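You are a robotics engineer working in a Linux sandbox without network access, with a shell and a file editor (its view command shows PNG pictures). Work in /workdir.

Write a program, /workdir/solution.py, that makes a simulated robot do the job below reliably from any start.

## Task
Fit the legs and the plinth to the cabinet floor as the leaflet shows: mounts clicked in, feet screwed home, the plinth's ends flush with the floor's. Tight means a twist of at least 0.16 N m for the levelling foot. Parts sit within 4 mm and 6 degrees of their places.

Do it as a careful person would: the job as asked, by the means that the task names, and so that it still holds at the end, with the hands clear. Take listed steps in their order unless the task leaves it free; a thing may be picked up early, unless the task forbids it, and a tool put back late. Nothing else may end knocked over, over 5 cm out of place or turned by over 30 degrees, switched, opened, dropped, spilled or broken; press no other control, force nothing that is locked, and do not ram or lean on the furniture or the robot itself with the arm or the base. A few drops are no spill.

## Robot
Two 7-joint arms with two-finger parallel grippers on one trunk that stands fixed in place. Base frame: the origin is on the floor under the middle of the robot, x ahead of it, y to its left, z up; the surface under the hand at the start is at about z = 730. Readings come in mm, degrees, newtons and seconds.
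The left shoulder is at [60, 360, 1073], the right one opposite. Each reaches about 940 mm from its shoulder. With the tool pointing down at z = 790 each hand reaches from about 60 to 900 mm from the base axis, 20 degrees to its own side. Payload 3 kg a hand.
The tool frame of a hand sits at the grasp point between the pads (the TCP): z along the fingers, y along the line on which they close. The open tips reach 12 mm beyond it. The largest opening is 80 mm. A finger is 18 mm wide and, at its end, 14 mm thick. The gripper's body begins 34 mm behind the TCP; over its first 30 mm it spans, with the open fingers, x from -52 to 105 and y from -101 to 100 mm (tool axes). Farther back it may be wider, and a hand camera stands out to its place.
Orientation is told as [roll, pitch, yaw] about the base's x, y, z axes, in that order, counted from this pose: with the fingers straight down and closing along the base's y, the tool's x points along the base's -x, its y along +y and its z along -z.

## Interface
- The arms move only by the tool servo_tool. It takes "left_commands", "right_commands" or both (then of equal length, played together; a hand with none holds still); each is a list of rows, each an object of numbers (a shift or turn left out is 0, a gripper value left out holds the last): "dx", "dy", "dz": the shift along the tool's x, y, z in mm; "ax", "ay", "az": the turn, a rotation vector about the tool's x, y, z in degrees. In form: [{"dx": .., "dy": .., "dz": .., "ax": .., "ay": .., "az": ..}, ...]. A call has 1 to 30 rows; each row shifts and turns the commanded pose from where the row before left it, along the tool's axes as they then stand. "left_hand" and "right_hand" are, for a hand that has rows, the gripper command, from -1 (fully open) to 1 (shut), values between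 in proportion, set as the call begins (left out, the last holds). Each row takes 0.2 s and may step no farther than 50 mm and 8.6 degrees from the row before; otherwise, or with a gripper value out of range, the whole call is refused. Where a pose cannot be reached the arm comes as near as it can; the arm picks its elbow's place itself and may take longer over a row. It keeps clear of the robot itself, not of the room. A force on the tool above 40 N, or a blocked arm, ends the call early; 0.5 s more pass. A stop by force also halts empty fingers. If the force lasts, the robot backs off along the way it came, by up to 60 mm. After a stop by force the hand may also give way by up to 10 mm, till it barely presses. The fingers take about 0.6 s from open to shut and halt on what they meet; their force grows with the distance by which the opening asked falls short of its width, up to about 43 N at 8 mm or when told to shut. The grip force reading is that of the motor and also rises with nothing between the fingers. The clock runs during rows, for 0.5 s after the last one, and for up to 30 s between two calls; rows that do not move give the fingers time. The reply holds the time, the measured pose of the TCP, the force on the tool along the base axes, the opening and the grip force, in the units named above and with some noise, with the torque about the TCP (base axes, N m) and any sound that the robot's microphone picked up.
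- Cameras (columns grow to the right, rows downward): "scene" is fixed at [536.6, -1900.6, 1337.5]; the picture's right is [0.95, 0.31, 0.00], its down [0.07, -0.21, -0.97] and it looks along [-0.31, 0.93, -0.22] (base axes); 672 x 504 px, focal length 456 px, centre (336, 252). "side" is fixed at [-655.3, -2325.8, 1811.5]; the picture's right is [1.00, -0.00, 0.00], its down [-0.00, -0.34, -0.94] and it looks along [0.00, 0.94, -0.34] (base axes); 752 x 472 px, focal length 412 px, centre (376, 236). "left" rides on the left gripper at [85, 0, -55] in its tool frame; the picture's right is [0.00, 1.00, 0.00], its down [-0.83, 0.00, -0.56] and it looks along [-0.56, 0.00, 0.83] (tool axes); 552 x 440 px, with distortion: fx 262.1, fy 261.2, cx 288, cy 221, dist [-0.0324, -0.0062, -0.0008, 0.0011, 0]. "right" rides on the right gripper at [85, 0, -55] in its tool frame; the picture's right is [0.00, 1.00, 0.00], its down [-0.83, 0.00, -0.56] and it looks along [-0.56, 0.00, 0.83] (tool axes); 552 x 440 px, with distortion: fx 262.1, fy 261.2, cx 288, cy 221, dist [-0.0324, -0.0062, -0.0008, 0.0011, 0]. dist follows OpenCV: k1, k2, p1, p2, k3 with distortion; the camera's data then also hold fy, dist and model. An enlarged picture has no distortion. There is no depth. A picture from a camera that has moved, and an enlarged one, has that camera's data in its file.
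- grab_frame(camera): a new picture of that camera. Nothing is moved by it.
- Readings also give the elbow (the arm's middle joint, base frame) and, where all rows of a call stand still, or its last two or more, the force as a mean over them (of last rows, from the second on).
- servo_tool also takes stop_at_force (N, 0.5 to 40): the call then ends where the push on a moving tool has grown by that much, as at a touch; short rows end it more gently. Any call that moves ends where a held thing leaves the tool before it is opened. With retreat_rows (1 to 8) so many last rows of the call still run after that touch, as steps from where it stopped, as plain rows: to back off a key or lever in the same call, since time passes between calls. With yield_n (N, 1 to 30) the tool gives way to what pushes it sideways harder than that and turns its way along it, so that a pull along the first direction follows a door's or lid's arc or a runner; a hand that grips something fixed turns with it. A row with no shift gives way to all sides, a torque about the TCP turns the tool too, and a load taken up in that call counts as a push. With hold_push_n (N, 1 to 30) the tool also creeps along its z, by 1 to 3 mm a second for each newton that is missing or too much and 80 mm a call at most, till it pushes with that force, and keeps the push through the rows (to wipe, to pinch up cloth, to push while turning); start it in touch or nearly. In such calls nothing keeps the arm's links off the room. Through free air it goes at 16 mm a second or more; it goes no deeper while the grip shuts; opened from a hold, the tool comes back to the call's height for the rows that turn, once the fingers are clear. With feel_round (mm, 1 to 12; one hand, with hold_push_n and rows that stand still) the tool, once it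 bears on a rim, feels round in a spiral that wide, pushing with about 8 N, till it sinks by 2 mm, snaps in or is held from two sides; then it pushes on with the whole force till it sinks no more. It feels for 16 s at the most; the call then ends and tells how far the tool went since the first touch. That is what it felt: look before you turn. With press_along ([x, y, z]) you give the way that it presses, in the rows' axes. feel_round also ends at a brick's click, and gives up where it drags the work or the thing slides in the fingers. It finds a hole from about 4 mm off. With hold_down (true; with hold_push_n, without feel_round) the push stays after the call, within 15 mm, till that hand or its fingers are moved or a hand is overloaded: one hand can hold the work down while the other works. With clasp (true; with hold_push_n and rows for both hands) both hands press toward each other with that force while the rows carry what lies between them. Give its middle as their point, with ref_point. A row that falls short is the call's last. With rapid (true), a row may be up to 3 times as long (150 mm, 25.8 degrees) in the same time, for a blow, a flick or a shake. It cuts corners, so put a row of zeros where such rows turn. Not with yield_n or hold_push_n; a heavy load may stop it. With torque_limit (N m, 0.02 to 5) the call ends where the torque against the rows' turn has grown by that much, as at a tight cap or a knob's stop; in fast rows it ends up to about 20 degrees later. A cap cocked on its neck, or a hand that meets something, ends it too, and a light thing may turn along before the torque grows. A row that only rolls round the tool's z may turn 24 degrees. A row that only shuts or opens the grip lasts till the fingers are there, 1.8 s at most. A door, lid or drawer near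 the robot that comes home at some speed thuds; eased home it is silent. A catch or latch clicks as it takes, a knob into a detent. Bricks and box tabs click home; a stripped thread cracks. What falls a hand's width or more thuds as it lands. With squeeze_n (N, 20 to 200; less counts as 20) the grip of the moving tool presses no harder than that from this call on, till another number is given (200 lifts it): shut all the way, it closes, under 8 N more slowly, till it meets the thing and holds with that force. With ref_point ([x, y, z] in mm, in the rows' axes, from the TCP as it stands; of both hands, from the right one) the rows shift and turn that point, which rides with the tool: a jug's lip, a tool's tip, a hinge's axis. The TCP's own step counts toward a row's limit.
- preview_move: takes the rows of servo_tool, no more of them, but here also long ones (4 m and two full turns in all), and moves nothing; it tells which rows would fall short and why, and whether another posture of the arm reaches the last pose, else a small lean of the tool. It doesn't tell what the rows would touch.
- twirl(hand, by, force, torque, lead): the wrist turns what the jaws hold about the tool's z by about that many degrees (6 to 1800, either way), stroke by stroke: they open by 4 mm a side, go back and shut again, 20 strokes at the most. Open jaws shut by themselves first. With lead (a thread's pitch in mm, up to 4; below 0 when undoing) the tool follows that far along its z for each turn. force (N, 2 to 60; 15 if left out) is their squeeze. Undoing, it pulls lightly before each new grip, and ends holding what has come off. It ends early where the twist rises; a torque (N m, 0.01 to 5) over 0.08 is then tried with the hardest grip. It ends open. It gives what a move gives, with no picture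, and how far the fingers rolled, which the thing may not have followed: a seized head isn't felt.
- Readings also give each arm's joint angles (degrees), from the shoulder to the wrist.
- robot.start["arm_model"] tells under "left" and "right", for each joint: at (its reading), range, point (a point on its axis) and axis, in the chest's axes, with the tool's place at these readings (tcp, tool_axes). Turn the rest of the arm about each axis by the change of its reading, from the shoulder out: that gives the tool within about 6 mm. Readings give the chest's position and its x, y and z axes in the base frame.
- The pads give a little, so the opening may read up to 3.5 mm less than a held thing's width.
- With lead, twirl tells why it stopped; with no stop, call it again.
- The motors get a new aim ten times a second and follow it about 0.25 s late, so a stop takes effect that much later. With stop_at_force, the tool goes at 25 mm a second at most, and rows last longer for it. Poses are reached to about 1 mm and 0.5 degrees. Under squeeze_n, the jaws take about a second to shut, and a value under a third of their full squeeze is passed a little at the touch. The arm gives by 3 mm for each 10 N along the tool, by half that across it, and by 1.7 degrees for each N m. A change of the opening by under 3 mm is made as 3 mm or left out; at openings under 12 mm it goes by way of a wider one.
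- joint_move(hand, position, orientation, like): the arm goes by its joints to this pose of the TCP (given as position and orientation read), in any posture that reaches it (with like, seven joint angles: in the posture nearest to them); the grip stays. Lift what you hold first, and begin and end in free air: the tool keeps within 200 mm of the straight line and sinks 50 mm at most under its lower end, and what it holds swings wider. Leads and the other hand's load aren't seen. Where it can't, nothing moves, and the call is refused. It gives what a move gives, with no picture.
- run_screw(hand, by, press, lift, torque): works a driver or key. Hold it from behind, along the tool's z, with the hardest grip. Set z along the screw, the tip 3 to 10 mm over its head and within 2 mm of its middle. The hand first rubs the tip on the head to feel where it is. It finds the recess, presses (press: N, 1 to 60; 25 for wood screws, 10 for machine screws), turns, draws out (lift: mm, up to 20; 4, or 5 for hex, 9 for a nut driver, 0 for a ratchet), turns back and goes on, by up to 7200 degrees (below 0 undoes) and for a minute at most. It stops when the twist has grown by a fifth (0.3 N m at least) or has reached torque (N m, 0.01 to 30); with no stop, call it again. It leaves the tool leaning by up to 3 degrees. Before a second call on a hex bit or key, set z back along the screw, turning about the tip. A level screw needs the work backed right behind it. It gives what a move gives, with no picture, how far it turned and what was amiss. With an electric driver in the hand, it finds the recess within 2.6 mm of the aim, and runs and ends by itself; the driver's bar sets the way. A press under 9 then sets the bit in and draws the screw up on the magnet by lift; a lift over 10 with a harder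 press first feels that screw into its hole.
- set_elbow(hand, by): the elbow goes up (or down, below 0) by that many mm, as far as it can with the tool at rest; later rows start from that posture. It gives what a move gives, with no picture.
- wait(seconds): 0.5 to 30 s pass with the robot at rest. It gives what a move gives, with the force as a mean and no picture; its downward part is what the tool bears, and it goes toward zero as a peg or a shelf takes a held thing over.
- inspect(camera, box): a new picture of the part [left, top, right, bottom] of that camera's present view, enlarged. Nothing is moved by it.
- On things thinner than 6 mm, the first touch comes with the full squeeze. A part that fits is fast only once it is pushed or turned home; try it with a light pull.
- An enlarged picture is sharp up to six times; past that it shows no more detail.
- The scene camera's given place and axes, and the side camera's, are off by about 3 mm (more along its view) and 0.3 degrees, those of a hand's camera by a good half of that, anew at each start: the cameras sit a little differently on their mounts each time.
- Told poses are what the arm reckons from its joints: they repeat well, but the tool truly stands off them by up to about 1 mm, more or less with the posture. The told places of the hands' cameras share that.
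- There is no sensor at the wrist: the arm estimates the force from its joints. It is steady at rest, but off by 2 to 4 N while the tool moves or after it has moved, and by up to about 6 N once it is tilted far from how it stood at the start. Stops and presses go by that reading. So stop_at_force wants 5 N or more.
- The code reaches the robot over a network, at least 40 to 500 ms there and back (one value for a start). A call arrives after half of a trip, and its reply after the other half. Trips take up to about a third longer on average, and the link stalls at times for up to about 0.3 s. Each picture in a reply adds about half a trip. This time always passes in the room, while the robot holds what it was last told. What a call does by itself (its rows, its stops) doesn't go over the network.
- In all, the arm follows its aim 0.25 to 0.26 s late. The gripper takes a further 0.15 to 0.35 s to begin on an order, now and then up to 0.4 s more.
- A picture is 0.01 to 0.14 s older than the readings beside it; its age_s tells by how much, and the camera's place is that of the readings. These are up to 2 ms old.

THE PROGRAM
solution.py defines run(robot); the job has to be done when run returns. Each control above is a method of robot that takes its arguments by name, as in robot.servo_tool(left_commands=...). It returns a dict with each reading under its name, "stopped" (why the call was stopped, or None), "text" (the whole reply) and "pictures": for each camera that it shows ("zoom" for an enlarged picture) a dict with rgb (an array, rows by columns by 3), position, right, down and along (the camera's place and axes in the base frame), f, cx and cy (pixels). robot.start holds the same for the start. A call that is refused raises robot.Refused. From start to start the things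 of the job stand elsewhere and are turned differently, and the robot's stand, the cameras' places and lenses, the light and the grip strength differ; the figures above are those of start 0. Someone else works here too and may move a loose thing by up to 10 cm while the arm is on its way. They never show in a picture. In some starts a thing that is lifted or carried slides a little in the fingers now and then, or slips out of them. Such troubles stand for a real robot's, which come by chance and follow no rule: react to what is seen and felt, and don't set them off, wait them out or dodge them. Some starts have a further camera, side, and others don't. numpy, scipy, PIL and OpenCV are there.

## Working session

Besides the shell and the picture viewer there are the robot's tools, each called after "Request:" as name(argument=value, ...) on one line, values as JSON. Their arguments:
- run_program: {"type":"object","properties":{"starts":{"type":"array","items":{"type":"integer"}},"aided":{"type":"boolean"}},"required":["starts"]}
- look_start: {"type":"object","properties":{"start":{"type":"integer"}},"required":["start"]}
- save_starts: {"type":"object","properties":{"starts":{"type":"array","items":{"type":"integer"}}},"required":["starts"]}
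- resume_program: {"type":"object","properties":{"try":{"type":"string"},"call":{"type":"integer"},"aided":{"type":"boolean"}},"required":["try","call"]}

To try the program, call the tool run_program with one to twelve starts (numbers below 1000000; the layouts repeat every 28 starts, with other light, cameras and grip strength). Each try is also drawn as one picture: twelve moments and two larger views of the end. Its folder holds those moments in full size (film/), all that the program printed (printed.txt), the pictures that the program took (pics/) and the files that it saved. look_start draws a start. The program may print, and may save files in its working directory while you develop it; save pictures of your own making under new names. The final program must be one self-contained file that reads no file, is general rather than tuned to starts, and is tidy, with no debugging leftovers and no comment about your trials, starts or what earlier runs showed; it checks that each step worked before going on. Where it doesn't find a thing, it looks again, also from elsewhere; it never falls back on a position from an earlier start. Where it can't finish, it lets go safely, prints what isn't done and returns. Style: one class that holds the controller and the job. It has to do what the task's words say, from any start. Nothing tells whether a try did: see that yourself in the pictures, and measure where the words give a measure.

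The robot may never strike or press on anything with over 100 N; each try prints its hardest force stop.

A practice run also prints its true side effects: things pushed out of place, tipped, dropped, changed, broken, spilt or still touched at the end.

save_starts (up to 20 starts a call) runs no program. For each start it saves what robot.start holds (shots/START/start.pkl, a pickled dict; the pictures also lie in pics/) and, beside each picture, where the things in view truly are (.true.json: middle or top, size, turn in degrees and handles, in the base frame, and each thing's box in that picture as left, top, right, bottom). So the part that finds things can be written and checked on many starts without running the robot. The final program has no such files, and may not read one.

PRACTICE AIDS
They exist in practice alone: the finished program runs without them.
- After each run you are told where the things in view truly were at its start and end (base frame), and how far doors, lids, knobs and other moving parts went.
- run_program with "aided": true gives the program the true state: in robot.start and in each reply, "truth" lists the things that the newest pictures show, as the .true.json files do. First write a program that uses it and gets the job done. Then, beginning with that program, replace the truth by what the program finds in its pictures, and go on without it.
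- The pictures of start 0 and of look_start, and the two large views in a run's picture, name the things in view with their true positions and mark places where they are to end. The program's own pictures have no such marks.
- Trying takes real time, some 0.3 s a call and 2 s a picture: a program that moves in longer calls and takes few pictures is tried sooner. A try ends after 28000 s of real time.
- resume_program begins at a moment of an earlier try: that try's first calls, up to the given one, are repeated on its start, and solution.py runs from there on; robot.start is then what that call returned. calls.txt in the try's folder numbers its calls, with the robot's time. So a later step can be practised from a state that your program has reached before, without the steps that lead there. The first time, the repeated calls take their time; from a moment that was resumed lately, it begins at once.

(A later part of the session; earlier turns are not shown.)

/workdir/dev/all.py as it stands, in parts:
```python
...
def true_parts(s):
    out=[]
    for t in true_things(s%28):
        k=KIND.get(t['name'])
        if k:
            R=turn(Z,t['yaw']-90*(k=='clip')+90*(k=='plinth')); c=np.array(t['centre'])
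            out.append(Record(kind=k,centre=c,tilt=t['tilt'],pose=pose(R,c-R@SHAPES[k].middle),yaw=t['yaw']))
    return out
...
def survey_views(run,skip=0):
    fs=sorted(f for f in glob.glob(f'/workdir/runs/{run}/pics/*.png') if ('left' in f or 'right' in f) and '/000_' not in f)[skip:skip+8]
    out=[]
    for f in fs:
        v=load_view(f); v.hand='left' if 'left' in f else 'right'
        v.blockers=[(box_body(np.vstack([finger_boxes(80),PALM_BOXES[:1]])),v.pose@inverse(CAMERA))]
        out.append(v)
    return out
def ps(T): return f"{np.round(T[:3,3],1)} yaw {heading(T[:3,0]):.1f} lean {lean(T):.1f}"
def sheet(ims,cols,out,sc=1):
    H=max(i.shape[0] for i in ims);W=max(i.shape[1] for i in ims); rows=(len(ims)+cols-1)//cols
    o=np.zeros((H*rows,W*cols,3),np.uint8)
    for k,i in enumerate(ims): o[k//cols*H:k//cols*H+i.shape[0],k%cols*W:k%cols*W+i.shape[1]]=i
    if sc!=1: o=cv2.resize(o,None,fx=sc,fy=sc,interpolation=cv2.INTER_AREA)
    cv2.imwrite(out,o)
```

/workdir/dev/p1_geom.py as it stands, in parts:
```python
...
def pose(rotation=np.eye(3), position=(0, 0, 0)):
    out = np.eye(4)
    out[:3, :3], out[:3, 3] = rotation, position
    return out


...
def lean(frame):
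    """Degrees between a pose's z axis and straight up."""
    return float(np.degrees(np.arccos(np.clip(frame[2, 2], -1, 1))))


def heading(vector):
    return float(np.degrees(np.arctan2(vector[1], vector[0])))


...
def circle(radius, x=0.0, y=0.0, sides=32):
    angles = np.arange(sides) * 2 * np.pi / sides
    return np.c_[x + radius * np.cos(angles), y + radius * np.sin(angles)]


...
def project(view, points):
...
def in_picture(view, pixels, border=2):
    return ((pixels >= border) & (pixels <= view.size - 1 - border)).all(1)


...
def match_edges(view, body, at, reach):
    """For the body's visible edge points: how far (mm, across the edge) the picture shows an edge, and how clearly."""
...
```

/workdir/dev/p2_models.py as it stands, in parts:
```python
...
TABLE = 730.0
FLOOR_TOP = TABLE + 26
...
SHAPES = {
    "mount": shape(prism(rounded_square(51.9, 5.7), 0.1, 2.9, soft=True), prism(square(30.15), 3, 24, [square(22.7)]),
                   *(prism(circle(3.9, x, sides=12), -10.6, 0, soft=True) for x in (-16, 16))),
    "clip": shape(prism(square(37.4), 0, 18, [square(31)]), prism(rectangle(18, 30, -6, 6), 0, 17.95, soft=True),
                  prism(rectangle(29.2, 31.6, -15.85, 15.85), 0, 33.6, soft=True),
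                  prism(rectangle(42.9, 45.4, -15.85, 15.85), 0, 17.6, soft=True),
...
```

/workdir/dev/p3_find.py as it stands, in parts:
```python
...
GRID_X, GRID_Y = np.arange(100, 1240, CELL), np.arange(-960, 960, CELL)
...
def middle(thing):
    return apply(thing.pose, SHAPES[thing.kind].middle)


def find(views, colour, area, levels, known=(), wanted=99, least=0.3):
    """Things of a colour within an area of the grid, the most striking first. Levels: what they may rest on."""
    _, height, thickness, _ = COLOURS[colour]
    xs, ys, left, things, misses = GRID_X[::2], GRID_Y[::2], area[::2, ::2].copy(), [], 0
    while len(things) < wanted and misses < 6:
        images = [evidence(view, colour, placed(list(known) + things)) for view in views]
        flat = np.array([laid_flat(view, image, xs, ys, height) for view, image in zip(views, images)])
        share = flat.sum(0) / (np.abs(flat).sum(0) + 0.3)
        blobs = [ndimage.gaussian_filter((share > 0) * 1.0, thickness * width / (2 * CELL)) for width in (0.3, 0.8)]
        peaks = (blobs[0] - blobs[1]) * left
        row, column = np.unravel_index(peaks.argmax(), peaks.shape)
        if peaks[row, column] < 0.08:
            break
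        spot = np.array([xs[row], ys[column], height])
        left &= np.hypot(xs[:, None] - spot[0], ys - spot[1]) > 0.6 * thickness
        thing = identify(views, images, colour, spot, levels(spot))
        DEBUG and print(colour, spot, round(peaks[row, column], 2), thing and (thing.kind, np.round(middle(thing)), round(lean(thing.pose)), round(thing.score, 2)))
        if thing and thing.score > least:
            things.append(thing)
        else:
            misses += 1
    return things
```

```bash
cd /workdir && cat dev/x_common.py dev/e2.py dev/e3.py dev/vt.py dev/tp.py dev/truth.py dev/mt.py; ls start0/pics shots/0 shots/0/*
```

```text
import pickle,time
NAMES={'mount':'leg mount','clip':'plinth clip','leg':'cabinet leg','foot':'levelling foot','plinth':'plinth board','floor':'cabinet floor'}
def ps(T): return f"{np.round(T[:3,3],2)} yaw {heading(T[:3,0]):.2f} lean {lean(T):.2f}"
class X0(Fitter):
    k=0
    def st(s,h,tag=''):
        l=s.reading
        extra=[x for x in l['text'].split('\n') if not x.startswith(('left_','right_','chest','time','left joints','right joints'))]
        print(f"{tag} t={l['time']:.1f}",l[h+'_position'],l[h+'_orientation'],'F',l[h+'_ft_force'],'T',l[h+'_ft_torque'],'gap',l[h+'_finger_gap'],[e[:60] for e in extra] or '')
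    def keep(s,v,name,*fits):
        im=(((v.rgb/255.)**0.6*255)).astype(np.uint8)[:,:,::-1].copy()
        for body,at in fits:
            f=match_edges(v,body,at,1.0)
            if f:
                for p,m,c in zip(project(v,f.points),f.miss,f.clarity):
                    col=(0,255,0) if abs(m)<max(0.3,f.grain) and c>0.4 else (0,0,255) if c>0.4 else (255,128,0)
                    cv2.circle(im,(int(p[0]*16),int(p[1]*16)),16,col,-1,cv2.LINE_AA,4)
        cv2.imwrite(name+'.png',im)
    def true_pose(s,h,kind,near):
        T=[t for t in s.robot.grab_frame(camera=h)['truth'] if t['name']==NAMES[kind]]
        t=min(T,key=lambda t:np.hypot(t['centre'][0]-near[0],t['centre'][1]-near[1]))
        R=turn(Z,t['yaw']-90*(kind=='clip')+90*(kind=='plinth'))
        return pose(R,np.array(t['centre'])-R@SHAPES[kind].middle)
    def xpick(s,h,kind,near,yaw,z,width):
        """yaw: tool yaw relative to part x; z: TCP height in part frame"""
        s.move(h,shifted(s.tool(h),[0,0,max(0,920-s.tool(h)[2,3])]),tool_pose([near[0],near[1],920],0),opening=80)
        P=s.true_pose(h,kind,near)
        G=tool_pose([0,0,z],yaw); s.move(h,shifted(P@G,[0,0,90]))
        P=s.true_pose(h,kind,P[:3,3]); s.move(h,shifted(P@G,[0,0,70]))
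        v=s.look(h,apply(P,SHAPES[kind].middle),100); P2=fit_pose([v],SHAPES[kind],P,[.3,.3,3 if kind!='foot' else .01,3,3,1]); print('seen',np.round(P2[:3,3]-P[:3,3],1),round(edge_score([v],SHAPES[kind],P2),2))
        P=P2
        s.move(h,P@G,step=20,opening=width+16); s.set_fingers(h,0); s.st(h,'grip')
        s.move(h,shifted(P@G,[0,0,170]),step=30)
        if s.gap(h)<5: return s.xpick(h,kind,near,yaw,z,width)
        return inverse(G)
    def inhand(s,h,kind,H,name):
        T=s.tool(h); v=s.look(h,apply(T@H,SHAPES[kind].middle),85)
        P=fit_pose([v],SHAPES[kind],T@H,[1,3,3 if kind!='foot' else .01,3,2,3],axes=T[:3,:3],reaches=(8,6,4,3,2,2,1.2,.8,.6))
        s.keep(v,name,(SHAPES[kind],P)); H2=inverse(T)@P
        print('inhand',np.round(H2[:3,3],2),np.round(turn_between(H,H2),2),edge_score([v],SHAPES[kind],P))
        return H2
def xplace(s,h,kind,H,S,ref,refpose,name,depth,push):
    s.move(h,shifted(S@inverse(H),[0,0,130]))
    H=s.inhand(h,kind,H,name+'h')
    if kind=='leg' and 0: pass
    g=S@inverse(H); s.move(h,shifted(g,[0,0,depth+35]-30*g[:3,0]))
    v=s.look(h,apply(refpose,[0,0,{'floor':0,'mount':12,'leg':70}[ref]]) if ref!='floor' else S[:3,3],80); v.blockers.append((SHAPES[kind],s.tool(h)@H))
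    F2=fit_pose([v],SHAPES[ref],refpose,[.05,.05,.3,3,3,3] if ref=='floor' else [.3,.3,1,3,3,3]); s.keep(v,name+'t',(SHAPES[ref],F2)); print(ref,ps(F2),edge_score([v],SHAPES[ref],F2))
    S=F2@inverse(refpose)@S
    goal=S@inverse(H); print('goal',np.round(goal[:3,3],2))
    s.move(h,shifted(goal,[0,0,depth+15]),shifted(goal,[0,0,depth+3]),step=12); s.st(h,'above')
    s.move(h,shifted(goal,[0,0,-2]),step=2,stop_at_force=8); s.st(h,'touch')
    for f in push:
        s.servo(h,[{}]*8,hold_push_n=f); s.st(h,f'push{f}')
    return S,goal
def leave(s,h,kind,S,name,w):
    s.set_fingers(h,w); s.st(h,'open')
    s.move(h,shifted(s.tool(h),[0,0,80]))
    v=s.look(h,apply(S,SHAPES[kind].middle),100); P=fit_pose([v],SHAPES[kind],S,[3,3,3,3,3,3]); s.keep(v,name+'d',(SHAPES[kind],P)); print('placed',ps(P))
    s.move(h,shifted(s.tool(h),[0,0,80]))
def run(robot):
    s=X0(robot); h='left'
    s.move('right',tool_pose([380,-480,1050]))
    FL=pose(position=[586,150,756]); M={}
    for n,(near,seat) in enumerate((([403,183],0),([399,384],1))):
        H=s.xpick(h,'mount',near,90 if n else -90,18,30)
        S=FL@pose(turn(Z,-90 if n else 90),[*SEATS[seat],0])
        M[n],g=xplace(s,h,'mount',H,S,'floor',FL,f'm{n}',11,(15,22,30) if n else (30,))
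        leave(s,h,'mount',M[n],f'm{n}',46)
    for n,near in enumerate(([392,269],[471,469])):
        H=s.xpick(h,'clip',near,180,14,37)
        S=pose(turn(Z,180),M[n][:3,3]+[0,0,3])
        S,g=xplace(s,h,'clip',H,S,'mount',M[n],f'c{n}',21,(10,20,30) if n else (10,))
        leave(s,h,'clip',S,f'c{n}',52)
    s.move(h,tool_pose([380,480,1050])); h='right'
    H=s.xpick(h,'leg',[634,-33],-90,68,29)
    S=pose(turn(Z,90),M[0][:3,3]+[0,0,3])
    L,g=xplace(s,h,'leg',H,S,'mount',M[0],'l0',21,(10,20,30))
    leave(s,h,'leg',L,'l0',46)
    H=s.xpick(h,'foot',[419,-105],-150,10,47)
    S=pose(turn(Z,150),L[:3,3]+[0,0,77.5])
    S,g=xplace(s,h,'foot',H,S,'leg',L,'f0',13,(6,))
    for i in range(3):
        s.command('twirl',hand=h,by=720,force=20,torque=0.25,lead=3); s.st(h,'twirl'); print(s.reading['stopped'])
    s.aim[h]=s.tool(h)
    leave(s,h,'foot',S,'f0',62)
def run(robot):
    robot.start.setdefault('arm_model',{h:{'point':[[60,360*SIDE[h],0]]} for h in HANDS})
    for h in HANDS: robot.start['pictures'][h]=robot.grab_frame(camera=h)['pictures'][h]
    s=X0(robot); h='left'
    G=tool_pose([547.0,37.75,772.7],heading(-s.tool(h)[:3,0])-0.3,(-.15,-.25,0))
    tg=np.array([545,37,781.])
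    V=viewpoint(tg,270,6,90)
    s.move('right',shifted(V,[0,-100,150]),shifted(V,[0,-30,50]),opening=80)
    s.move('right',V,step=10,stop_at_force=10)
    def shot(n):
        v=s.look('right',tg,60); s.keep(v,n)
    s.move(h,shifted(G,[0,0,34])); s.move(h,shifted(G,[0,0,24]),step=3); s.st(h,'above')
    shot('a0')
    v=s.look(h,[546,37,770],80); s.keep(v,'b0')
    for i in range(14):
        s.servo(h,[dict(dz=1),{},{}]); s.st(h,'down')
        if i in (3,6,9): shot(f'a{i//3}')
        if s.force(h)[2]>25: break
    shot('a4')
    for i in range(3):
        s.servo(h,[{}]*10,hold_push_n=25); s.st(h,'  push')
    shot('a5')
import sys,pickle; sys.path.insert(0,'/workdir/dev')
from p1_geom import *
import p1_geom as G
def lv(f): return make_view(pickle.load(open(f+'.pkl','rb')))
def overlay(view,body,at,reach=1.0,im=None,gain=1.0):
    im=(np.clip((view.rgb/255.)**0.6*255*gain,0,255)).astype(np.uint8)[:,:,::-1].copy() if im is None else im
    f=match_edges(view,body,at,reach)
    if f:
        for p,m,c in zip(project(view,f.points),f.miss,f.clarity):
            col=(0,255,0) if abs(m)<max(0.3,f.grain) and c>0.4 else (0,0,255) if c>0.4 else (255,128,0)
            cv2.circle(im,(int(p[0]*16),int(p[1]*16)),16,col,-1,cv2.LINE_AA,4)
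    return im
def sheet(ims,cols,out,sc=1):
    H=max(i.shape[0] for i in ims);W=max(i.shape[1] for i in ims); rows=(len(ims)+cols-1)//cols
    o=np.zeros((H*rows,W*cols,3),np.uint8)
    for k,i in enumerate(ims): o[k//cols*H:k//cols*H+i.shape[0],k%cols*W:k%cols*W+i.shape[1]]=i
    if sc!=1: o=cv2.resize(o,None,fx=sc,fy=sc,interpolation=cv2.INTER_AREA)
    cv2.imwrite(out,o)
def fitdims(make,d,free,views,poses,reaches=(2,1.5,1,1,.7,.7,.5,.5),share=None):
    """per-view pose + shared dims"""
    d=dict(d); poses=list(poses)
    for reach in reaches:
        b=make(**d); der=[]
        for k in free:
            e=dict(d); e[k]+=1e-4; der.append((make(**e).points-b.points)/1e-4)
        n=len(free)+6*len(views); A=np.eye(n)*0.05; g=np.zeros(n)
        for i,(v,T) in enumerate(zip(views,poses)):
            f=match_edges(v,b,T,reach); c=apply(T,b.middle); r,m,w=edge_terms(f,c,reach)
            J=np.zeros((len(m),n)); J[:,len(free)+6*i:len(free)+6*i+6]=r
            for k,dd in enumerate(der): J[:,k]=((dd[f.index]@T[:3,:3].T)*f.across).sum(1)
            A+=(J.T*w)@J; g+=(J.T*w)@m
        s=np.linalg.solve(A,g)
        for k,x in zip(free,s): d[k]+=x
        for i,T in enumerate(poses):
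            st=s[len(free)+6*i:len(free)+6*i+6]; c=apply(T,b.middle); R=Rotation.from_rotvec(st[:3],degrees=True).as_matrix()@T[:3,:3]
            poses[i]=pose(R,c+st[3:]-R@b.middle)
    return {k:round(float(v),2) for k,v in d.items()},poses
def ps(T): return f"{np.round(T[:3,3],2)} yaw {heading(T[:3,0]):.2f} lean {lean(T):.2f}"
import json
exec(open('/workdir/dev/p2_models.py').read())
def lp(run,n):
    import glob
    f=glob.glob(f'/workdir/runs/{run}*/pics/{n:03d}_*.png')[0]
    d=json.load(open(f[:-4]+'.json')); d['rgb']=cv2.imread(f)[:,:,::-1].copy()
    return make_view(d)
import sys; sys.path.insert(0,'/workdir/dev')
from sv import *
from truth import things
KIND={'leg mount':'mount','plinth clip':'clip','cabinet leg':'leg','levelling foot':'foot','plinth board':'plinth'}
def true_parts(s):
    out=[]
    for t in things(s):
        k=KIND.get(t['name'])
        if k:
            R=turn(Z,t['yaw']-90*(k=='clip')+90*(k=='plinth')); c=np.array(t['centre'])
            out.append(Record(kind=k,centre=c,tilt=t['tilt'],pose=pose(R,c-R@SHAPES[k].middle),yaw=t['yaw']))
    return out
def mask_of(v,body,at):
    m=np.zeros(v.rgb.shape[:2],np.uint8)
    for so in body.solids: cv2.fillConvexPoly(m,cv2.convexHull((project(v,apply(at,so.corners))*16).astype(np.int32)),1,shift=4)
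    return m
FLOORS={1:(686,-100),3:(636,-50),5:(586,250),14:(636,-50),15:(586,50),19:(636,-50),20:(586,-50),25:(586,-150)}
import json,glob,numpy as np
def things(s):
    th={}
    for f in glob.glob(f'/workdir/shots/{s}/pics/*.true.json'):
        for t in json.load(open(f))['things']: th[(t['name'],tuple(t['centre']))]=t
    return [th[k] for k in sorted(th)]
import sys,cv2,numpy as np
# usage: mt.py out cols [-r] [-s scale] files...
a=sys.argv[1:]; out=a[0]; cols=int(a[1]); a=a[2:]; rot=False; sc=1
while a[0].startswith('-'):
    if a[0]=='-r': rot=True; a=a[1:]
    elif a[0]=='-s': sc=float(a[1]); a=a[2:]
ims=[]
for f in a:
    im=cv2.imread(f)
    if rot: im=cv2.rotate(im,cv2.ROTATE_180)
    if sc!=1: im=cv2.resize(im,None,fx=sc,fy=sc,interpolation=cv2.INTER_AREA if sc<1 else cv2.INTER_CUBIC)
    cv2.putText(im,f.split('/')[-1][:-4],(4,14),0,0.5,(0,0,255),1)
    ims.append(im)
H=max(i.shape[0] for i in ims);W=max(i.shape[1] for i in ims)
rows=(len(ims)+cols-1)//cols
o=np.zeros((H*rows,W*cols,3),np.uint8)
for k,i in enumerate(ims): o[k//cols*H:k//cols*H+i.shape[0],k%cols*W:k%cols*W+i.shape[1]]=i
cv2.imwrite(out,o)
shots/0/start.pkl

shots/0:
pics
start.pkl

shots/0/pics:
000_left.json
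000_left.png
000_left.true.json
000_right.json
000_right.png
000_right.true.json
000_scene.json
000_scene.png
000_scene.true.json
000_side.json
000_side.png
000_side.true.json

start0/pics:
000_left.json
000_left.png
000_right.json
000_right.png
000_scene.json
000_scene.png
000_side.json
000_side.png
```

View /workdir/start0/pics/000_scene.png

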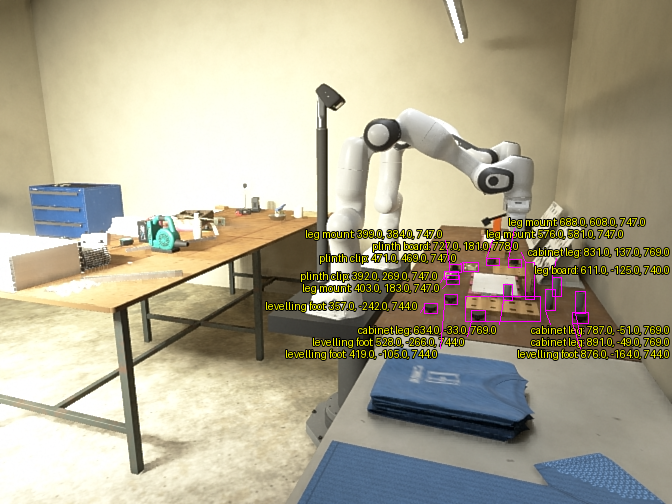

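```bash
cd /workdir && ls runs/014_start25/pics && python3 dev/mt.py /tmp/m.png 4 $(ls runs/014_start25/pics/*.png | grep -v 000_ | head -8)
```

```text
000_left.json
000_left.png
000_right.json
000_right.png
000_scene.json
000_scene.png
000_side.json
000_side.png
006_left.json
006_left.png
008_left.json
008_left.png
011_left.json
011_left.png
013_left.json
013_left.png
017_right.json
017_right.png
020_right.json
020_right.png
023_right.json
023_right.png
025_right.json
025_right.png
```

View /tmp/m.png

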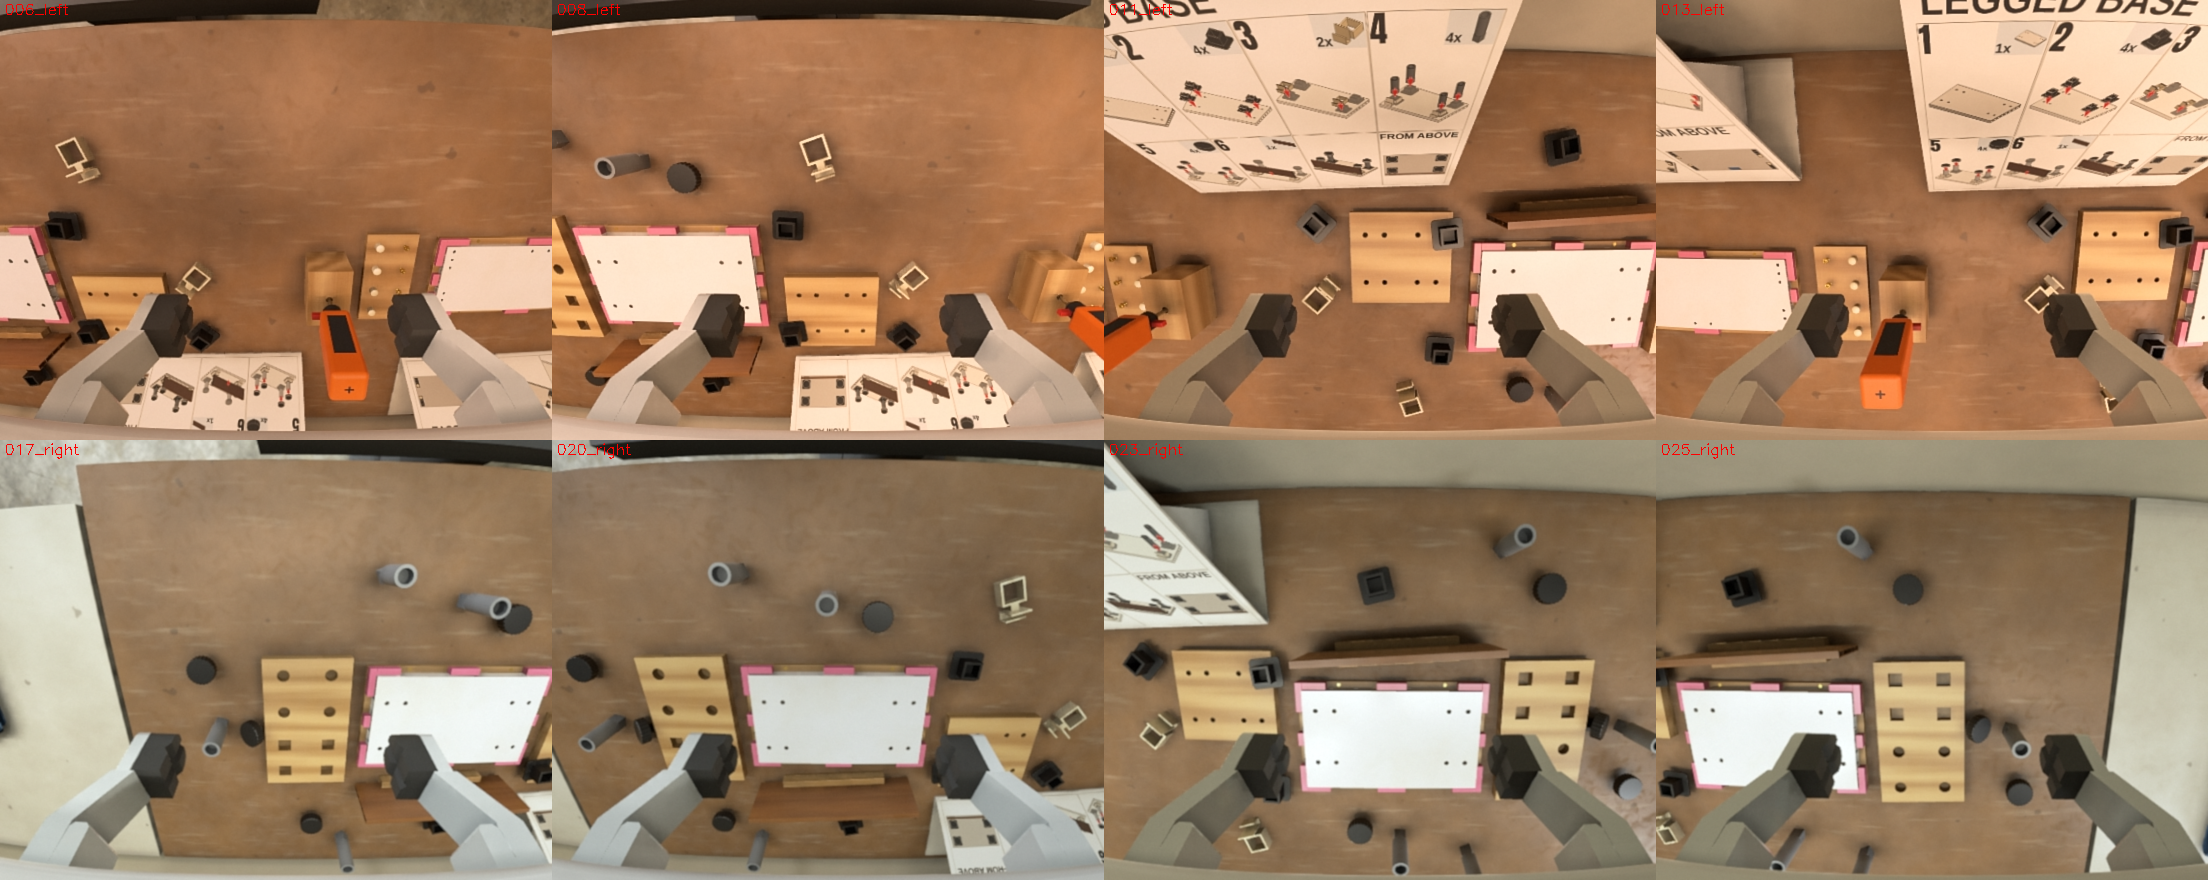

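```bash
cd /workdir && cat > /tmp/lay.py <<'E'
exec(open('/workdir/dev/all.py').read())
for s in range(28):
    th=true_things(s)
    print(s,' '.join(f"{t['name'].split()[-1][:2] if 'board' not in t['name'] else t['name'][:2].upper()}({t['centre'][0]:.0f},{t['centre'][1]:.0f},{t['centre'][2]:.0f}{',t%d'%t['tilt'] if t['tilt']>1 else ''})" for t in th))
E
python3 /tmp/lay.py
```

```text
0 le(634,-33,769) le(787,-51,769) le(831,137,769) le(891,-49,769) LE(611,-125,740) mo(399,384,747) mo(403,183,747) mo(576,581,747) mo(688,608,747) fo(357,-242,744) fo(419,-105,744) fo(528,-266,744) fo(876,-164,744) PL(727,181,778) cl(392,269,747) cl(471,469,747)
1 le(438,-285,769) le(542,-320,769) le(775,-479,769) le(921,-235,769) mo(662,358,747) mo(684,98,748,t28) mo(739,228,754) mo(821,138,754) fo(485,-428,744) fo(496,-212,744) fo(517,-111,744) fo(596,-505,744) MO(780,183,739) PL(817,-113,778) cl(486,112,747) cl(499,206,747)
2 le(322,-127,769) le(575,-411,769) le(800,-171,769) le(854,-138,769) LE(611,-225,740) mo(332,295,747) mo(365,145,747) mo(567,270,748,t27) mo(703,291,754) fo(378,62,744) fo(395,-255,744) fo(420,-40,744) fo(841,0,744) PL(721,63,778) cl(444,407,747) cl(606,497,747)
3 le(444,-265,769) le(707,-507,769) le(761,-365,775) le(905,-192,769) LE(661,-325,740) mo(587,397,747) mo(707,414,747) mo(793,210,748,t27) mo(896,-87,747) fo(421,-413,744) fo(445,-108,744) fo(575,-470,744) fo(916,-271,744) PL(776,-63,778) cl(449,10,747) cl(476,190,747)
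4 fl(586,-100,747) le(445,-296,769) le(535,-515,769) le(802,-275,769) le(803,-134,769) mo(523,172,747) mo(550,329,747) mo(662,334,747) mo(842,-45,747) fo(366,-279,744) fo(409,-142,744) fo(738,-542,744) fo(846,-340,744) PL(717,-71,778) cl(411,146,747) cl(427,297,747)
5 fl(586,250,747) le(592,-214,769) le(651,15,775) le(877,37,769) le(913,160,769) mo(515,482,747) mo(593,652,747) mo(672,656,747) mo(826,227,747) fo(400,203,744) fo(462,40,746,t39) fo(527,-174,744) fo(761,-112,746,t39) PL(719,274,778) cl(389,283,747) cl(412,522,747)
6 le(459,-155,769) le(595,-454,769) le(700,-481,769) le(856,-152,769) LE(661,-325,740) mo(389,215,747) mo(466,307,747) mo(570,184,747) mo(736,402,747) fo(392,-378,744) fo(416,-228,744) fo(448,6,744) fo(873,-302,744) PL(775,-76,778) cl(466,100,747) cl(566,311,747)
7 le(406,-190,769) le(467,-188,769) le(841,-312,769) le(892,-271,769) LE(611,-325,740) mo(304,163,747) mo(408,47,747) mo(621,382,747) mo(709,418,747) fo(383,-35,744) fo(560,-462,744) fo(699,-469,744) fo(886,-124,744) MO(661,235,739) PL(727,-58,778) cl(522,195,747)
8 le(410,-221,769) le(497,-187,769) le(644,-330,769) le(725,-329,769) LE(661,-175,740) mo(574,299,747) mo(725,533,747) mo(768,333,754) fo(354,-22,744) fo(431,131,744) fo(878,-108,744) fo(883,40,744) MO(721,372,739) PL(762,111,778) cl(442,319,747) cl(559,503,747)
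9 fl(586,-50,747) le(387,-123,769) le(514,-435,769) le(665,-233,769) le(686,-450,769) LE(611,-325,740) mo(465,282,747) mo(528,386,747) mo(727,367,747) fo(335,-218,744) fo(386,-446,744) fo(511,-284,751) fo(810,-410,744) PL(736,-21,778) cl(416,3,747) cl(442,100,747)
10 le(426,-39,769) le(782,-281,769) le(821,-9,769) le(828,-74,769) mo(615,489,747) mo(616,279,754) mo(713,463,747) mo(848,82,747) fo(401,-243,744) fo(584,-390,744) fo(771,-365,744) fo(800,-153,744) MO(664,316,739) PL(716,35,778) cl(402,196,747) cl(506,390,747)
11 le(369,-227,769) le(432,-121,769) le(782,-443,769) le(889,-284,769) LE(611,-275,740) mo(310,227,747) mo(536,241,747) mo(607,444,747) mo(729,328,754) fo(393,40,744) fo(551,-423,744) fo(694,-393,744) fo(870,-39,744) PL(714,23,778) cl(446,252,747) cl(495,366,747)
12 le(356,-301,769) le(711,-285,775) le(779,-266,769) le(802,-96,769) mo(350,8,747) mo(428,119,747) mo(519,328,747) mo(836,-23,747) fo(356,-95,744) fo(581,-461,744) fo(850,-288,744) fo(912,-131,744) MO(661,235,739) PL(726,-74,778) cl(297,269,747) cl(510,240,747)
13 le(363,-192,769) le(567,-457,769) le(844,-171,769) le(861,-318,769) LE(611,-325,740) mo(396,282,747) mo(418,38,747) mo(434,387,747) mo(713,183,754) fo(390,-328,744) fo(423,-165,744) fo(721,-473,744) fo(817,-245,744) PL(726,-83,778) cl(413,-63,747) cl(431,173,747)
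14 le(415,-342,769) le(456,-74,769) le(725,-450,769) le(728,-227,745,t90) LE(661,-325,740) mo(434,204,747) mo(568,319,747) mo(633,415,747) mo(785,179,754) fo(472,-267,744) fo(492,-467,744) fo(818,-311,746,t40) fo(883,-122,744) PL(785,-49,778) cl(461,299,747) cl(551,156,747)
15 le(775,-134,769) le(838,-251,769) le(848,-23,769) le(861,-323,769) mo(402,285,747) mo(570,248,749,t31) mo(622,477,747) mo(716,475,747) fo(388,-41,744) fo(410,-137,744) fo(571,-352,744) fo(581,-185,751) MO(661,335,739) PL(767,58,778) cl(439,134,747) cl(496,449,747)
16 fl(586,150,747) le(428,-246,769) le(684,-276,769) le(784,-255,769) le(858,71,769) mo(301,354,747) mo(440,297,747) mo(479,414,747) mo(703,479,754) fo(375,177,744) fo(469,-172,746,t39) fo(540,-281,744) fo(894,-110,744) PL(726,180,778) cl(510,537,747) cl(709,583,747)
17 le(371,-110,769) le(615,-368,769) le(789,-121,769) le(886,-163,769) mo(387,356,747) mo(625,278,754) mo(650,498,747) mo(711,364,754) fo(424,103,744) fo(787,-355,744) fo(825,-271,744) fo(866,105,744) MO(668,321,739) PL(746,57,778) cl(298,325,747) cl(445,223,747)
18 le(726,-369,769) le(804,-118,769) le(852,108,769) le(855,-95,769) LE(661,-225,740) mo(451,260,747) mo(561,375,747) mo(678,287,754) mo(713,481,747) fo(384,-93,744) fo(449,-11,744) fo(565,-368,744) fo(862,-200,744) PL(782,65,778) cl(451,164,747) cl(481,355,747)
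19 le(682,-467,769) le(762,-457,769) le(834,-228,769) le(929,-307,769) mo(439,4,747) mo(575,420,747) mo(599,186,747) mo(773,187,754) fo(463,-111,744) fo(464,-235,744) fo(526,-452,744) fo(821,-387,744) MO(726,226,739) PL(838,-35,778) cl(485,113,747) cl(594,296,747)
20 fl(586,-50,747) le(423,-252,769) le(779,-184,769) le(842,-41,769) le(904,-201,769) mo(390,-81,747) mo(433,148,747) mo(615,414,747) mo(824,32,747) fo(454,-178,744) fo(501,-431,746,t40) fo(597,-493,744) fo(825,-332,744) PL(718,-56,778) cl(495,289,747) cl(519,196,747)
21 fl(586,0,747) le(782,-360,769) le(811,-213,769) le(822,-126,769) le(831,-275,769) mo(353,207,747) mo(396,30,747) mo(656,439,747) mo(858,5,747) fo(350,-153,744) fo(378,-301,744) fo(563,-373,746,t39) fo(616,-456,744) PL(723,-7,778) cl(411,312,747) cl(519,303,747)
22 le(602,-468,769) le(690,-439,769) le(773,-417,769) le(859,27,769) mo(515,272,747) mo(585,181,747) mo(627,382,747) mo(734,428,747) fo(468,-314,744) fo(509,-421,746,t39) fo(839,-284,744) fo(872,-134,744) MO(711,235,739) PL(772,-65,778) cl(386,53,747) cl(487,-90,747)
23 le(784,-362,769) le(798,-194,769) le(843,-131,769) le(882,-39,769) LE(611,-275,740) mo(387,-30,747) mo(505,433,747) mo(587,458,747) mo(690,443,747) fo(402,-219,744) fo(446,-117,744) fo(455,-412,744) fo(584,-379,744) PL(762,22,778) cl(410,323,747) cl(486,230,747)
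24 le(713,-367,769) le(806,-304,769) le(841,-182,769) le(871,14,769) LE(611,-225,740) mo(404,255,747) mo(644,503,747) mo(713,268,754) mo(867,96,747) fo(408,-182,744) fo(408,-105,744) fo(443,52,744) fo(587,-407,744) PL(736,33,778) cl(406,476,747) cl(528,297,747)
25 le(336,-301,769) le(374,-166,769) le(603,-571,769) le(905,-324,769) mo(483,63,747) mo(704,58,754) mo(721,277,747) mo(845,-125,747) fo(399,-91,744) fo(488,-591,744) fo(612,-510,746,t39) fo(842,-397,744) MO(661,135,739) PL(741,-159,778) cl(373,118,747) cl(594,274,747)
26 le(377,-348,769) le(543,-128,769) le(614,-130,769) le(905,-85,769) LE(611,-225,740) mo(423,225,747) mo(467,456,747) mo(670,503,747) mo(715,276,754) fo(419,-105,744) fo(478,-356,744) fo(804,-335,744) fo(838,-4,744) PL(736,48,778) cl(444,354,747) cl(524,340,747)
27 le(854,-251,769) le(855,62,769) le(889,-75,769) le(938,-322,769) mo(441,112,747) mo(630,386,747) mo(740,164,754) mo(767,399,747) fo(427,-368,744) fo(448,-213,744) fo(575,-479,744) fo(693,-461,744) MO(701,210,739) PL(786,-45,778) cl(468,277,747) cl(512,156,747)
```

```bash
cd /workdir && sed -i 's/^        DEBUG and print(colour.*$//' dev/p3_find.py && python3 - <<'E'
import re
s=open('/workdir/dev/p3_find.py').read().replace("levels(spot))\n\n","levels(spot))\n")
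open('/workdir/dev/p3_find.py','w').write(s)
E
cat > /tmp/t.py <<'E'
exec(open('/workdir/dev/all.py').read())
for s in map(int,sys.argv[1:]):
    vs=survey_views(f'014_start{s}'); t0=time.time()
    area=(GRID_X[:,None]>300)&(GRID_X[:,None]<950)&(abs(GRID_Y)<500)
    fl=find(vs,'white',area,lambda p:[FLOOR_TOP-8],wanted=1); print(s,'floor',ps(fl[0].pose),round(fl[0].score,2))
    fx,fy=fl[0].pose[:2,3]; area=(GRID_X[:,None]>fx-380)&(GRID_X[:,None]<fx+400)&(abs(GRID_Y-fy)<590)
    bs=find(vs,'wood',area,lambda p:[TABLE],known=fl,wanted=2); print([(b.kind,ps(b.pose),round(b.score,2)) for b in bs])
    pl=find(vs,'brown',area,lambda p:[TABLE+6],known=fl,wanted=1); print([(ps(b.pose),round(b.score,2)) for b in pl])
    g=find(vs,'grey',area&((GRID_X[:,None]<fx+180)|(GRID_Y<fy+200)),lambda p:[TABLE+3],known=pl,wanted=12)
    c=find(vs,'cream',area&(GRID_X[:,None]<fx+180),lambda p:[TABLE],known=pl+fl+bs+g,wanted=2); print(round(time.time()-t0))
    F=g+c+pl; used=set()
    for p in true_parts(s):
        i=int(np.argmin([np.linalg.norm(middle(t)[:2]-p.centre[:2]) for t in F])); t=F[i]; d=middle(t)-p.centre
        ok=t.kind==p.kind and np.linalg.norm(d)<5 and abs(lean(t.pose)-p.tilt)<8
        if np.linalg.norm(d)<30: used.add(i)
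        print('  ' if ok else '!!',p.kind,p.centre,p.tilt,p.yaw,'->',t.kind,np.round(d),round(lean(t.pose)),round(heading(t.pose[:3,0])),round(t.score,2)) if not ok or t.score<0.4 else 0
    print('extra',[(t.kind,np.round(middle(t)),round(t.score,2)) for i,t in enumerate(F) if i not in used])
E
(OMP_NUM_THREADS=1 python3 /tmp/t.py 1 3 5 14 > /tmp/a.txt 2>&1 &  OMP_NUM_THREADS=1 python3 /tmp/t.py 15 19 20 25 > /tmp/b.txt 2>&1; wait); cat /tmp/a.txt /tmp/b.txt
```

```text
1 floor [688.1 -97.8 758.7] yaw -0.1 lean 0.0 0.58
[('leg board', '[ 713.8 -373.6  729.5] yaw -0.1 lean 0.0', np.float32(0.55))]
[]
20
   leg [ 438. -285.  769.] 0 27.0 -> leg [-1. -1.  2.] 0 34 0.37
!! leg [ 775. -479.  769.] 0 139.0 -> leg [ 1. -2.  2.] 177 -7 0.57
!! mount [662. 358. 747.] 0 -150.0 -> mount [  79. -129.    4.] 21 89 0.38
!! mount [739. 228. 754.] 0 -91.0 -> mount [ 2.  1. -3.] 21 89 0.38
!! mount [821. 138. 754.] 0 -91.0 -> mount [ 3.  2. -2.] 21 89 0.32
!! foot [ 485. -428.  744.] 0 -102.0 -> foot [ 1. -1.  4.] 28 -62 0.55
!! foot [ 496. -212.  744.] 0 91.0 -> foot [1. 0. 3.] 32 -60 0.45
!! foot [ 517. -111.  744.] 0 35.0 -> foot [1. 1. 2.] 38 -32 0.48
!! plinth [ 817. -113.  778.] 0 -89.0 -> leg [ 107. -121.   -6.] 0 67 0.62
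extra [('leg', array([958.,  34., 743.]), np.float32(0.32))]
3 floor [636.3 -50.6 760.9] yaw -0.3 lean 0.0 0.57
[('mount board', '[695.8 235.  735.6] yaw -0.1 lean 0.0', np.float32(0.6)), ('leg board', '[ 660.9 -325.4  733. ] yaw 0.0 lean 0.0', np.float32(0.55))]
[]
22
!! leg [ 444. -265.  769.] 0 -155.0 -> foot [ -21. -150.  -22.] 36 -156 0.52
!! mount [587. 397. 747.] 0 174.0 -> mount [0. 1. 6.] 0 -5 0.6
!! mount [707. 414. 747.] 0 -10.0 -> mount [-2.  1.  5.] 0 81 0.66
!! foot [ 421. -413.  744.] 0 110.0 -> foot [ 2. -2.  3.] 36 -156 0.52
!! foot [ 445. -108.  744.] 0 158.0 -> foot [ 3. -3.  6.] 36 -142 0.58
!! plinth [776. -63. 778.] 0 -91.0 -> mount [120. -26. -29.] 0 0 0.64
!! clip [449.  10. 747.] 0 177.0 -> clip [ 2. -0. -6.] 162 83 0.46
!! clip [476. 190. 747.] 0 -168.0 -> clip [-1. -1. -6.] 168 101 0.54
extra [('leg', array([977.,  87., 774.]), np.float32(0.38))]
5 floor [588.3 248.6 758.4] yaw -0.2 lean 0.0 0.64
[('mount board', '[663.3 534.5 730.6] yaw -0.2 lean 0.0', np.float32(0.68)), ('leg board', '[612.5 -25.8 730.5] yaw 0.0 lean 0.0', np.float32(0.58))]
[('[730.2 271.  731.1] yaw 2.3 lean 0.0', np.float32(0.45))]
17
!! leg [651.  15. 775.] 0 -90.0 -> foot [ 111. -127.  -27.] 44 64 0.88
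!! mount [672. 656. 747.] 0 7.0 -> mount [ 5. -1.  2.] 5 10 0.51
!! plinth [719. 274. 778.] 0 -88.0 -> plinth [11. -3. -4.] 0 2 0.45
extra []
14 floor [637.1 -49.9 760.9] yaw 0.0 lean 0.0 0.65
[('mount board', '[744.4 224.7 733.1] yaw 179.0 lean 0.0', np.float32(0.58)), ('leg board', '[ 663.2 -324.5  732.2] yaw 0.0 lean 0.0', np.float32(0.57))]
[('[786.4 -46.4 735.7] yaw 176.8 lean 0.0', np.float32(0.45))]
15
!! leg [ 728. -227.  745.] 90 -89.0 -> leg [ 8. -1.  0.] 88 -90 0.52
!! mount [785. 179. 754.] 0 -91.0 -> mount [ 3.  0. -1.] 25 88 0.33
!! foot [ 472. -267.  744.] 0 -38.0 -> foot [2. 2. 5.] 34 -39 0.5
!! foot [ 492. -467.  744.] 0 -79.0 -> foot [-0.  3.  6.] 37 -22 0.53
extra []
15 floor [585.5  49.8 757.9] yaw -0.0 lean 0.0 0.7
[('mount board', '[660.4 335.4 730.6] yaw 0.1 lean 0.0', np.float32(0.63)), ('leg board', '[ 610.3 -226.5  730.5] yaw 0.0 lean 0.0', np.float32(0.56))]
[('[768.   58.9 735.8] yaw 169.3 lean 0.0', np.float32(0.53))]
18
!! foot [388. -41. 744.] 0 -1.0 -> foot [-3.  2.  5.] 0 -5 0.45
!! foot [ 410. -137.  744.] 0 -63.0 -> foot [-3.  2.  4.] 0 -4 0.58
!! foot [ 571. -352.  744.] 0 52.0 -> foot [-1.  1.  4.] 35 -140 0.59
!! foot [ 581. -185.  751.] 0 -90.0 -> foot [-2.  1.  2.] 34 40 0.43
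!! clip [439. 134. 747.] 0 76.0 -> clip [-2.  0. -6.] 161 -16 0.6
extra []
19 floor [635.  -46.6 759.2] yaw 0.1 lean 0.0 0.64
[('mount board', '[725.5 229.  732.4] yaw 6.8 lean 0.0', np.float32(0.69)), ('leg board', '[ 661.1 -323.6  730. ] yaw -0.0 lean 0.0', np.float32(0.52))]
[('[837.6 -28.  736.7] yaw 9.4 lean 0.0', np.float32(0.42))]
15
!! leg [ 762. -457.  769.] 0 -37.0 -> leg [-1. -1.  1.] 179 50 0.36
   mount [773. 187. 754.] 0 -83.0 -> mount [0. 3. 0.] 5 4 0.35
!! foot [ 526. -452.  744.] 0 65.0 -> foot [-1.  3.  5.] 34 -41 0.44
!! foot [ 821. -387.  744.] 0 -15.0 -> foot [-0.  6.  5.] 32 4 0.48
!! plinth [838. -35. 778.] 0 -81.0 -> plinth [-0.  7.  1.] 0 9 0.42
!! clip [485. 113. 747.] 0 90.0 -> clip [ 1.  0. -7.] 165 -1 0.54
!! clip [594. 296. 747.] 0 -177.0 -> clip [-2.  4. -7.] 164 97 0.43
extra []
20 floor [587.  -50.4 757.3] yaw -0.1 lean 0.0 0.57
[('mount board', '[662.1 236.7 730.4] yaw -0.0 lean 0.0', np.float32(0.61)), ('leg board', '[ 611.2 -324.9  728.6] yaw -0.2 lean 0.0', np.float32(0.47))]
[('[719.1 -55.8 735.7] yaw 0.5 lean 0.0', np.float32(0.49))]
17
!! foot [ 454. -178.  744.] 0 106.0 -> foot [-0.  3.  5.] 37 -22 0.38
!! foot [ 597. -493.  744.] 0 48.0 -> foot [-2.  0. -0.] 8 -3 0.47
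!! clip [519. 196. 747.] 0 169.0 -> clip [-0.  0. -8.] 160 81 0.39
extra []
25 floor [ 586.6 -151.8  759.1] yaw -0.1 lean 0.0 0.46
[('mount board', '[662.1 135.4 731.4] yaw -0.0 lean 0.0', np.float32(0.62)), ('leg board', '[ 597.2 -417.2  732.7] yaw 0.6 lean 0.0', np.float32(0.48))]
[('[ 742.4 -162.2  738. ] yaw 3.1 lean 0.0', np.float32(0.44))]
20
   mount [704.  58. 754.] 0 97.0 -> mount [ 2. -0. -0.] 0 4 0.35
!! foot [ 842. -397.  744.] 0 -112.0 -> foot [-1.  3.  7.] 33 61 0.42
!! clip [594. 274. 747.] 0 46.0 -> clip [ 2. -1. -5.] 157 -41 0.44
extra []
```

```bash
cd /workdir && cat > /tmp/c.py <<'E'
exec(open('/workdir/dev/all.py').read())
rows=[]
for s,p in ((1,(662,358,747)),(1,(485,-428,744)),(1,(517,-111,744)),(1,(739,228,754)),(3,(444,-265,769)),(3,(449,10,747)),(5,(651,15,775)),(19,(526,-452,744))):
    vs=survey_views(f'014_start{s}'); ims=[]
    t=min(true_parts(s),key=lambda t:np.linalg.norm(t.centre-p))
    for v in vs:
        px=project(v,np.array(p,float))
        if not in_picture(v,px,5)[0]: continue
        c=np.round(px[0]).astype(int); im=cv2.copyMakeBorder(v.rgb,40,40,40,40,0)[c[1]+10:c[1]+70,c[0]+10:c[0]+70,::-1]
        im=cv2.resize((((im/255.)**0.7)*255).astype(np.uint8),None,fx=4,fy=4,interpolation=cv2.INTER_CUBIC)
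        f=match_edges(v,SHAPES[t.kind],t.pose,2)
        if f:
            for q in (project(v,f.points)-c+30.5)*4-.5: cv2.circle(im,(int(q[0]),int(q[1])),0,(0,255,0),-1)
        ims.append(im)
    rows+=(ims+[np.zeros((240,240,3),np.uint8)]*8)[:7]
sheet(rows,7,'/tmp/m.png')
E
python3 /tmp/c.py
```

```text
(no output)
```

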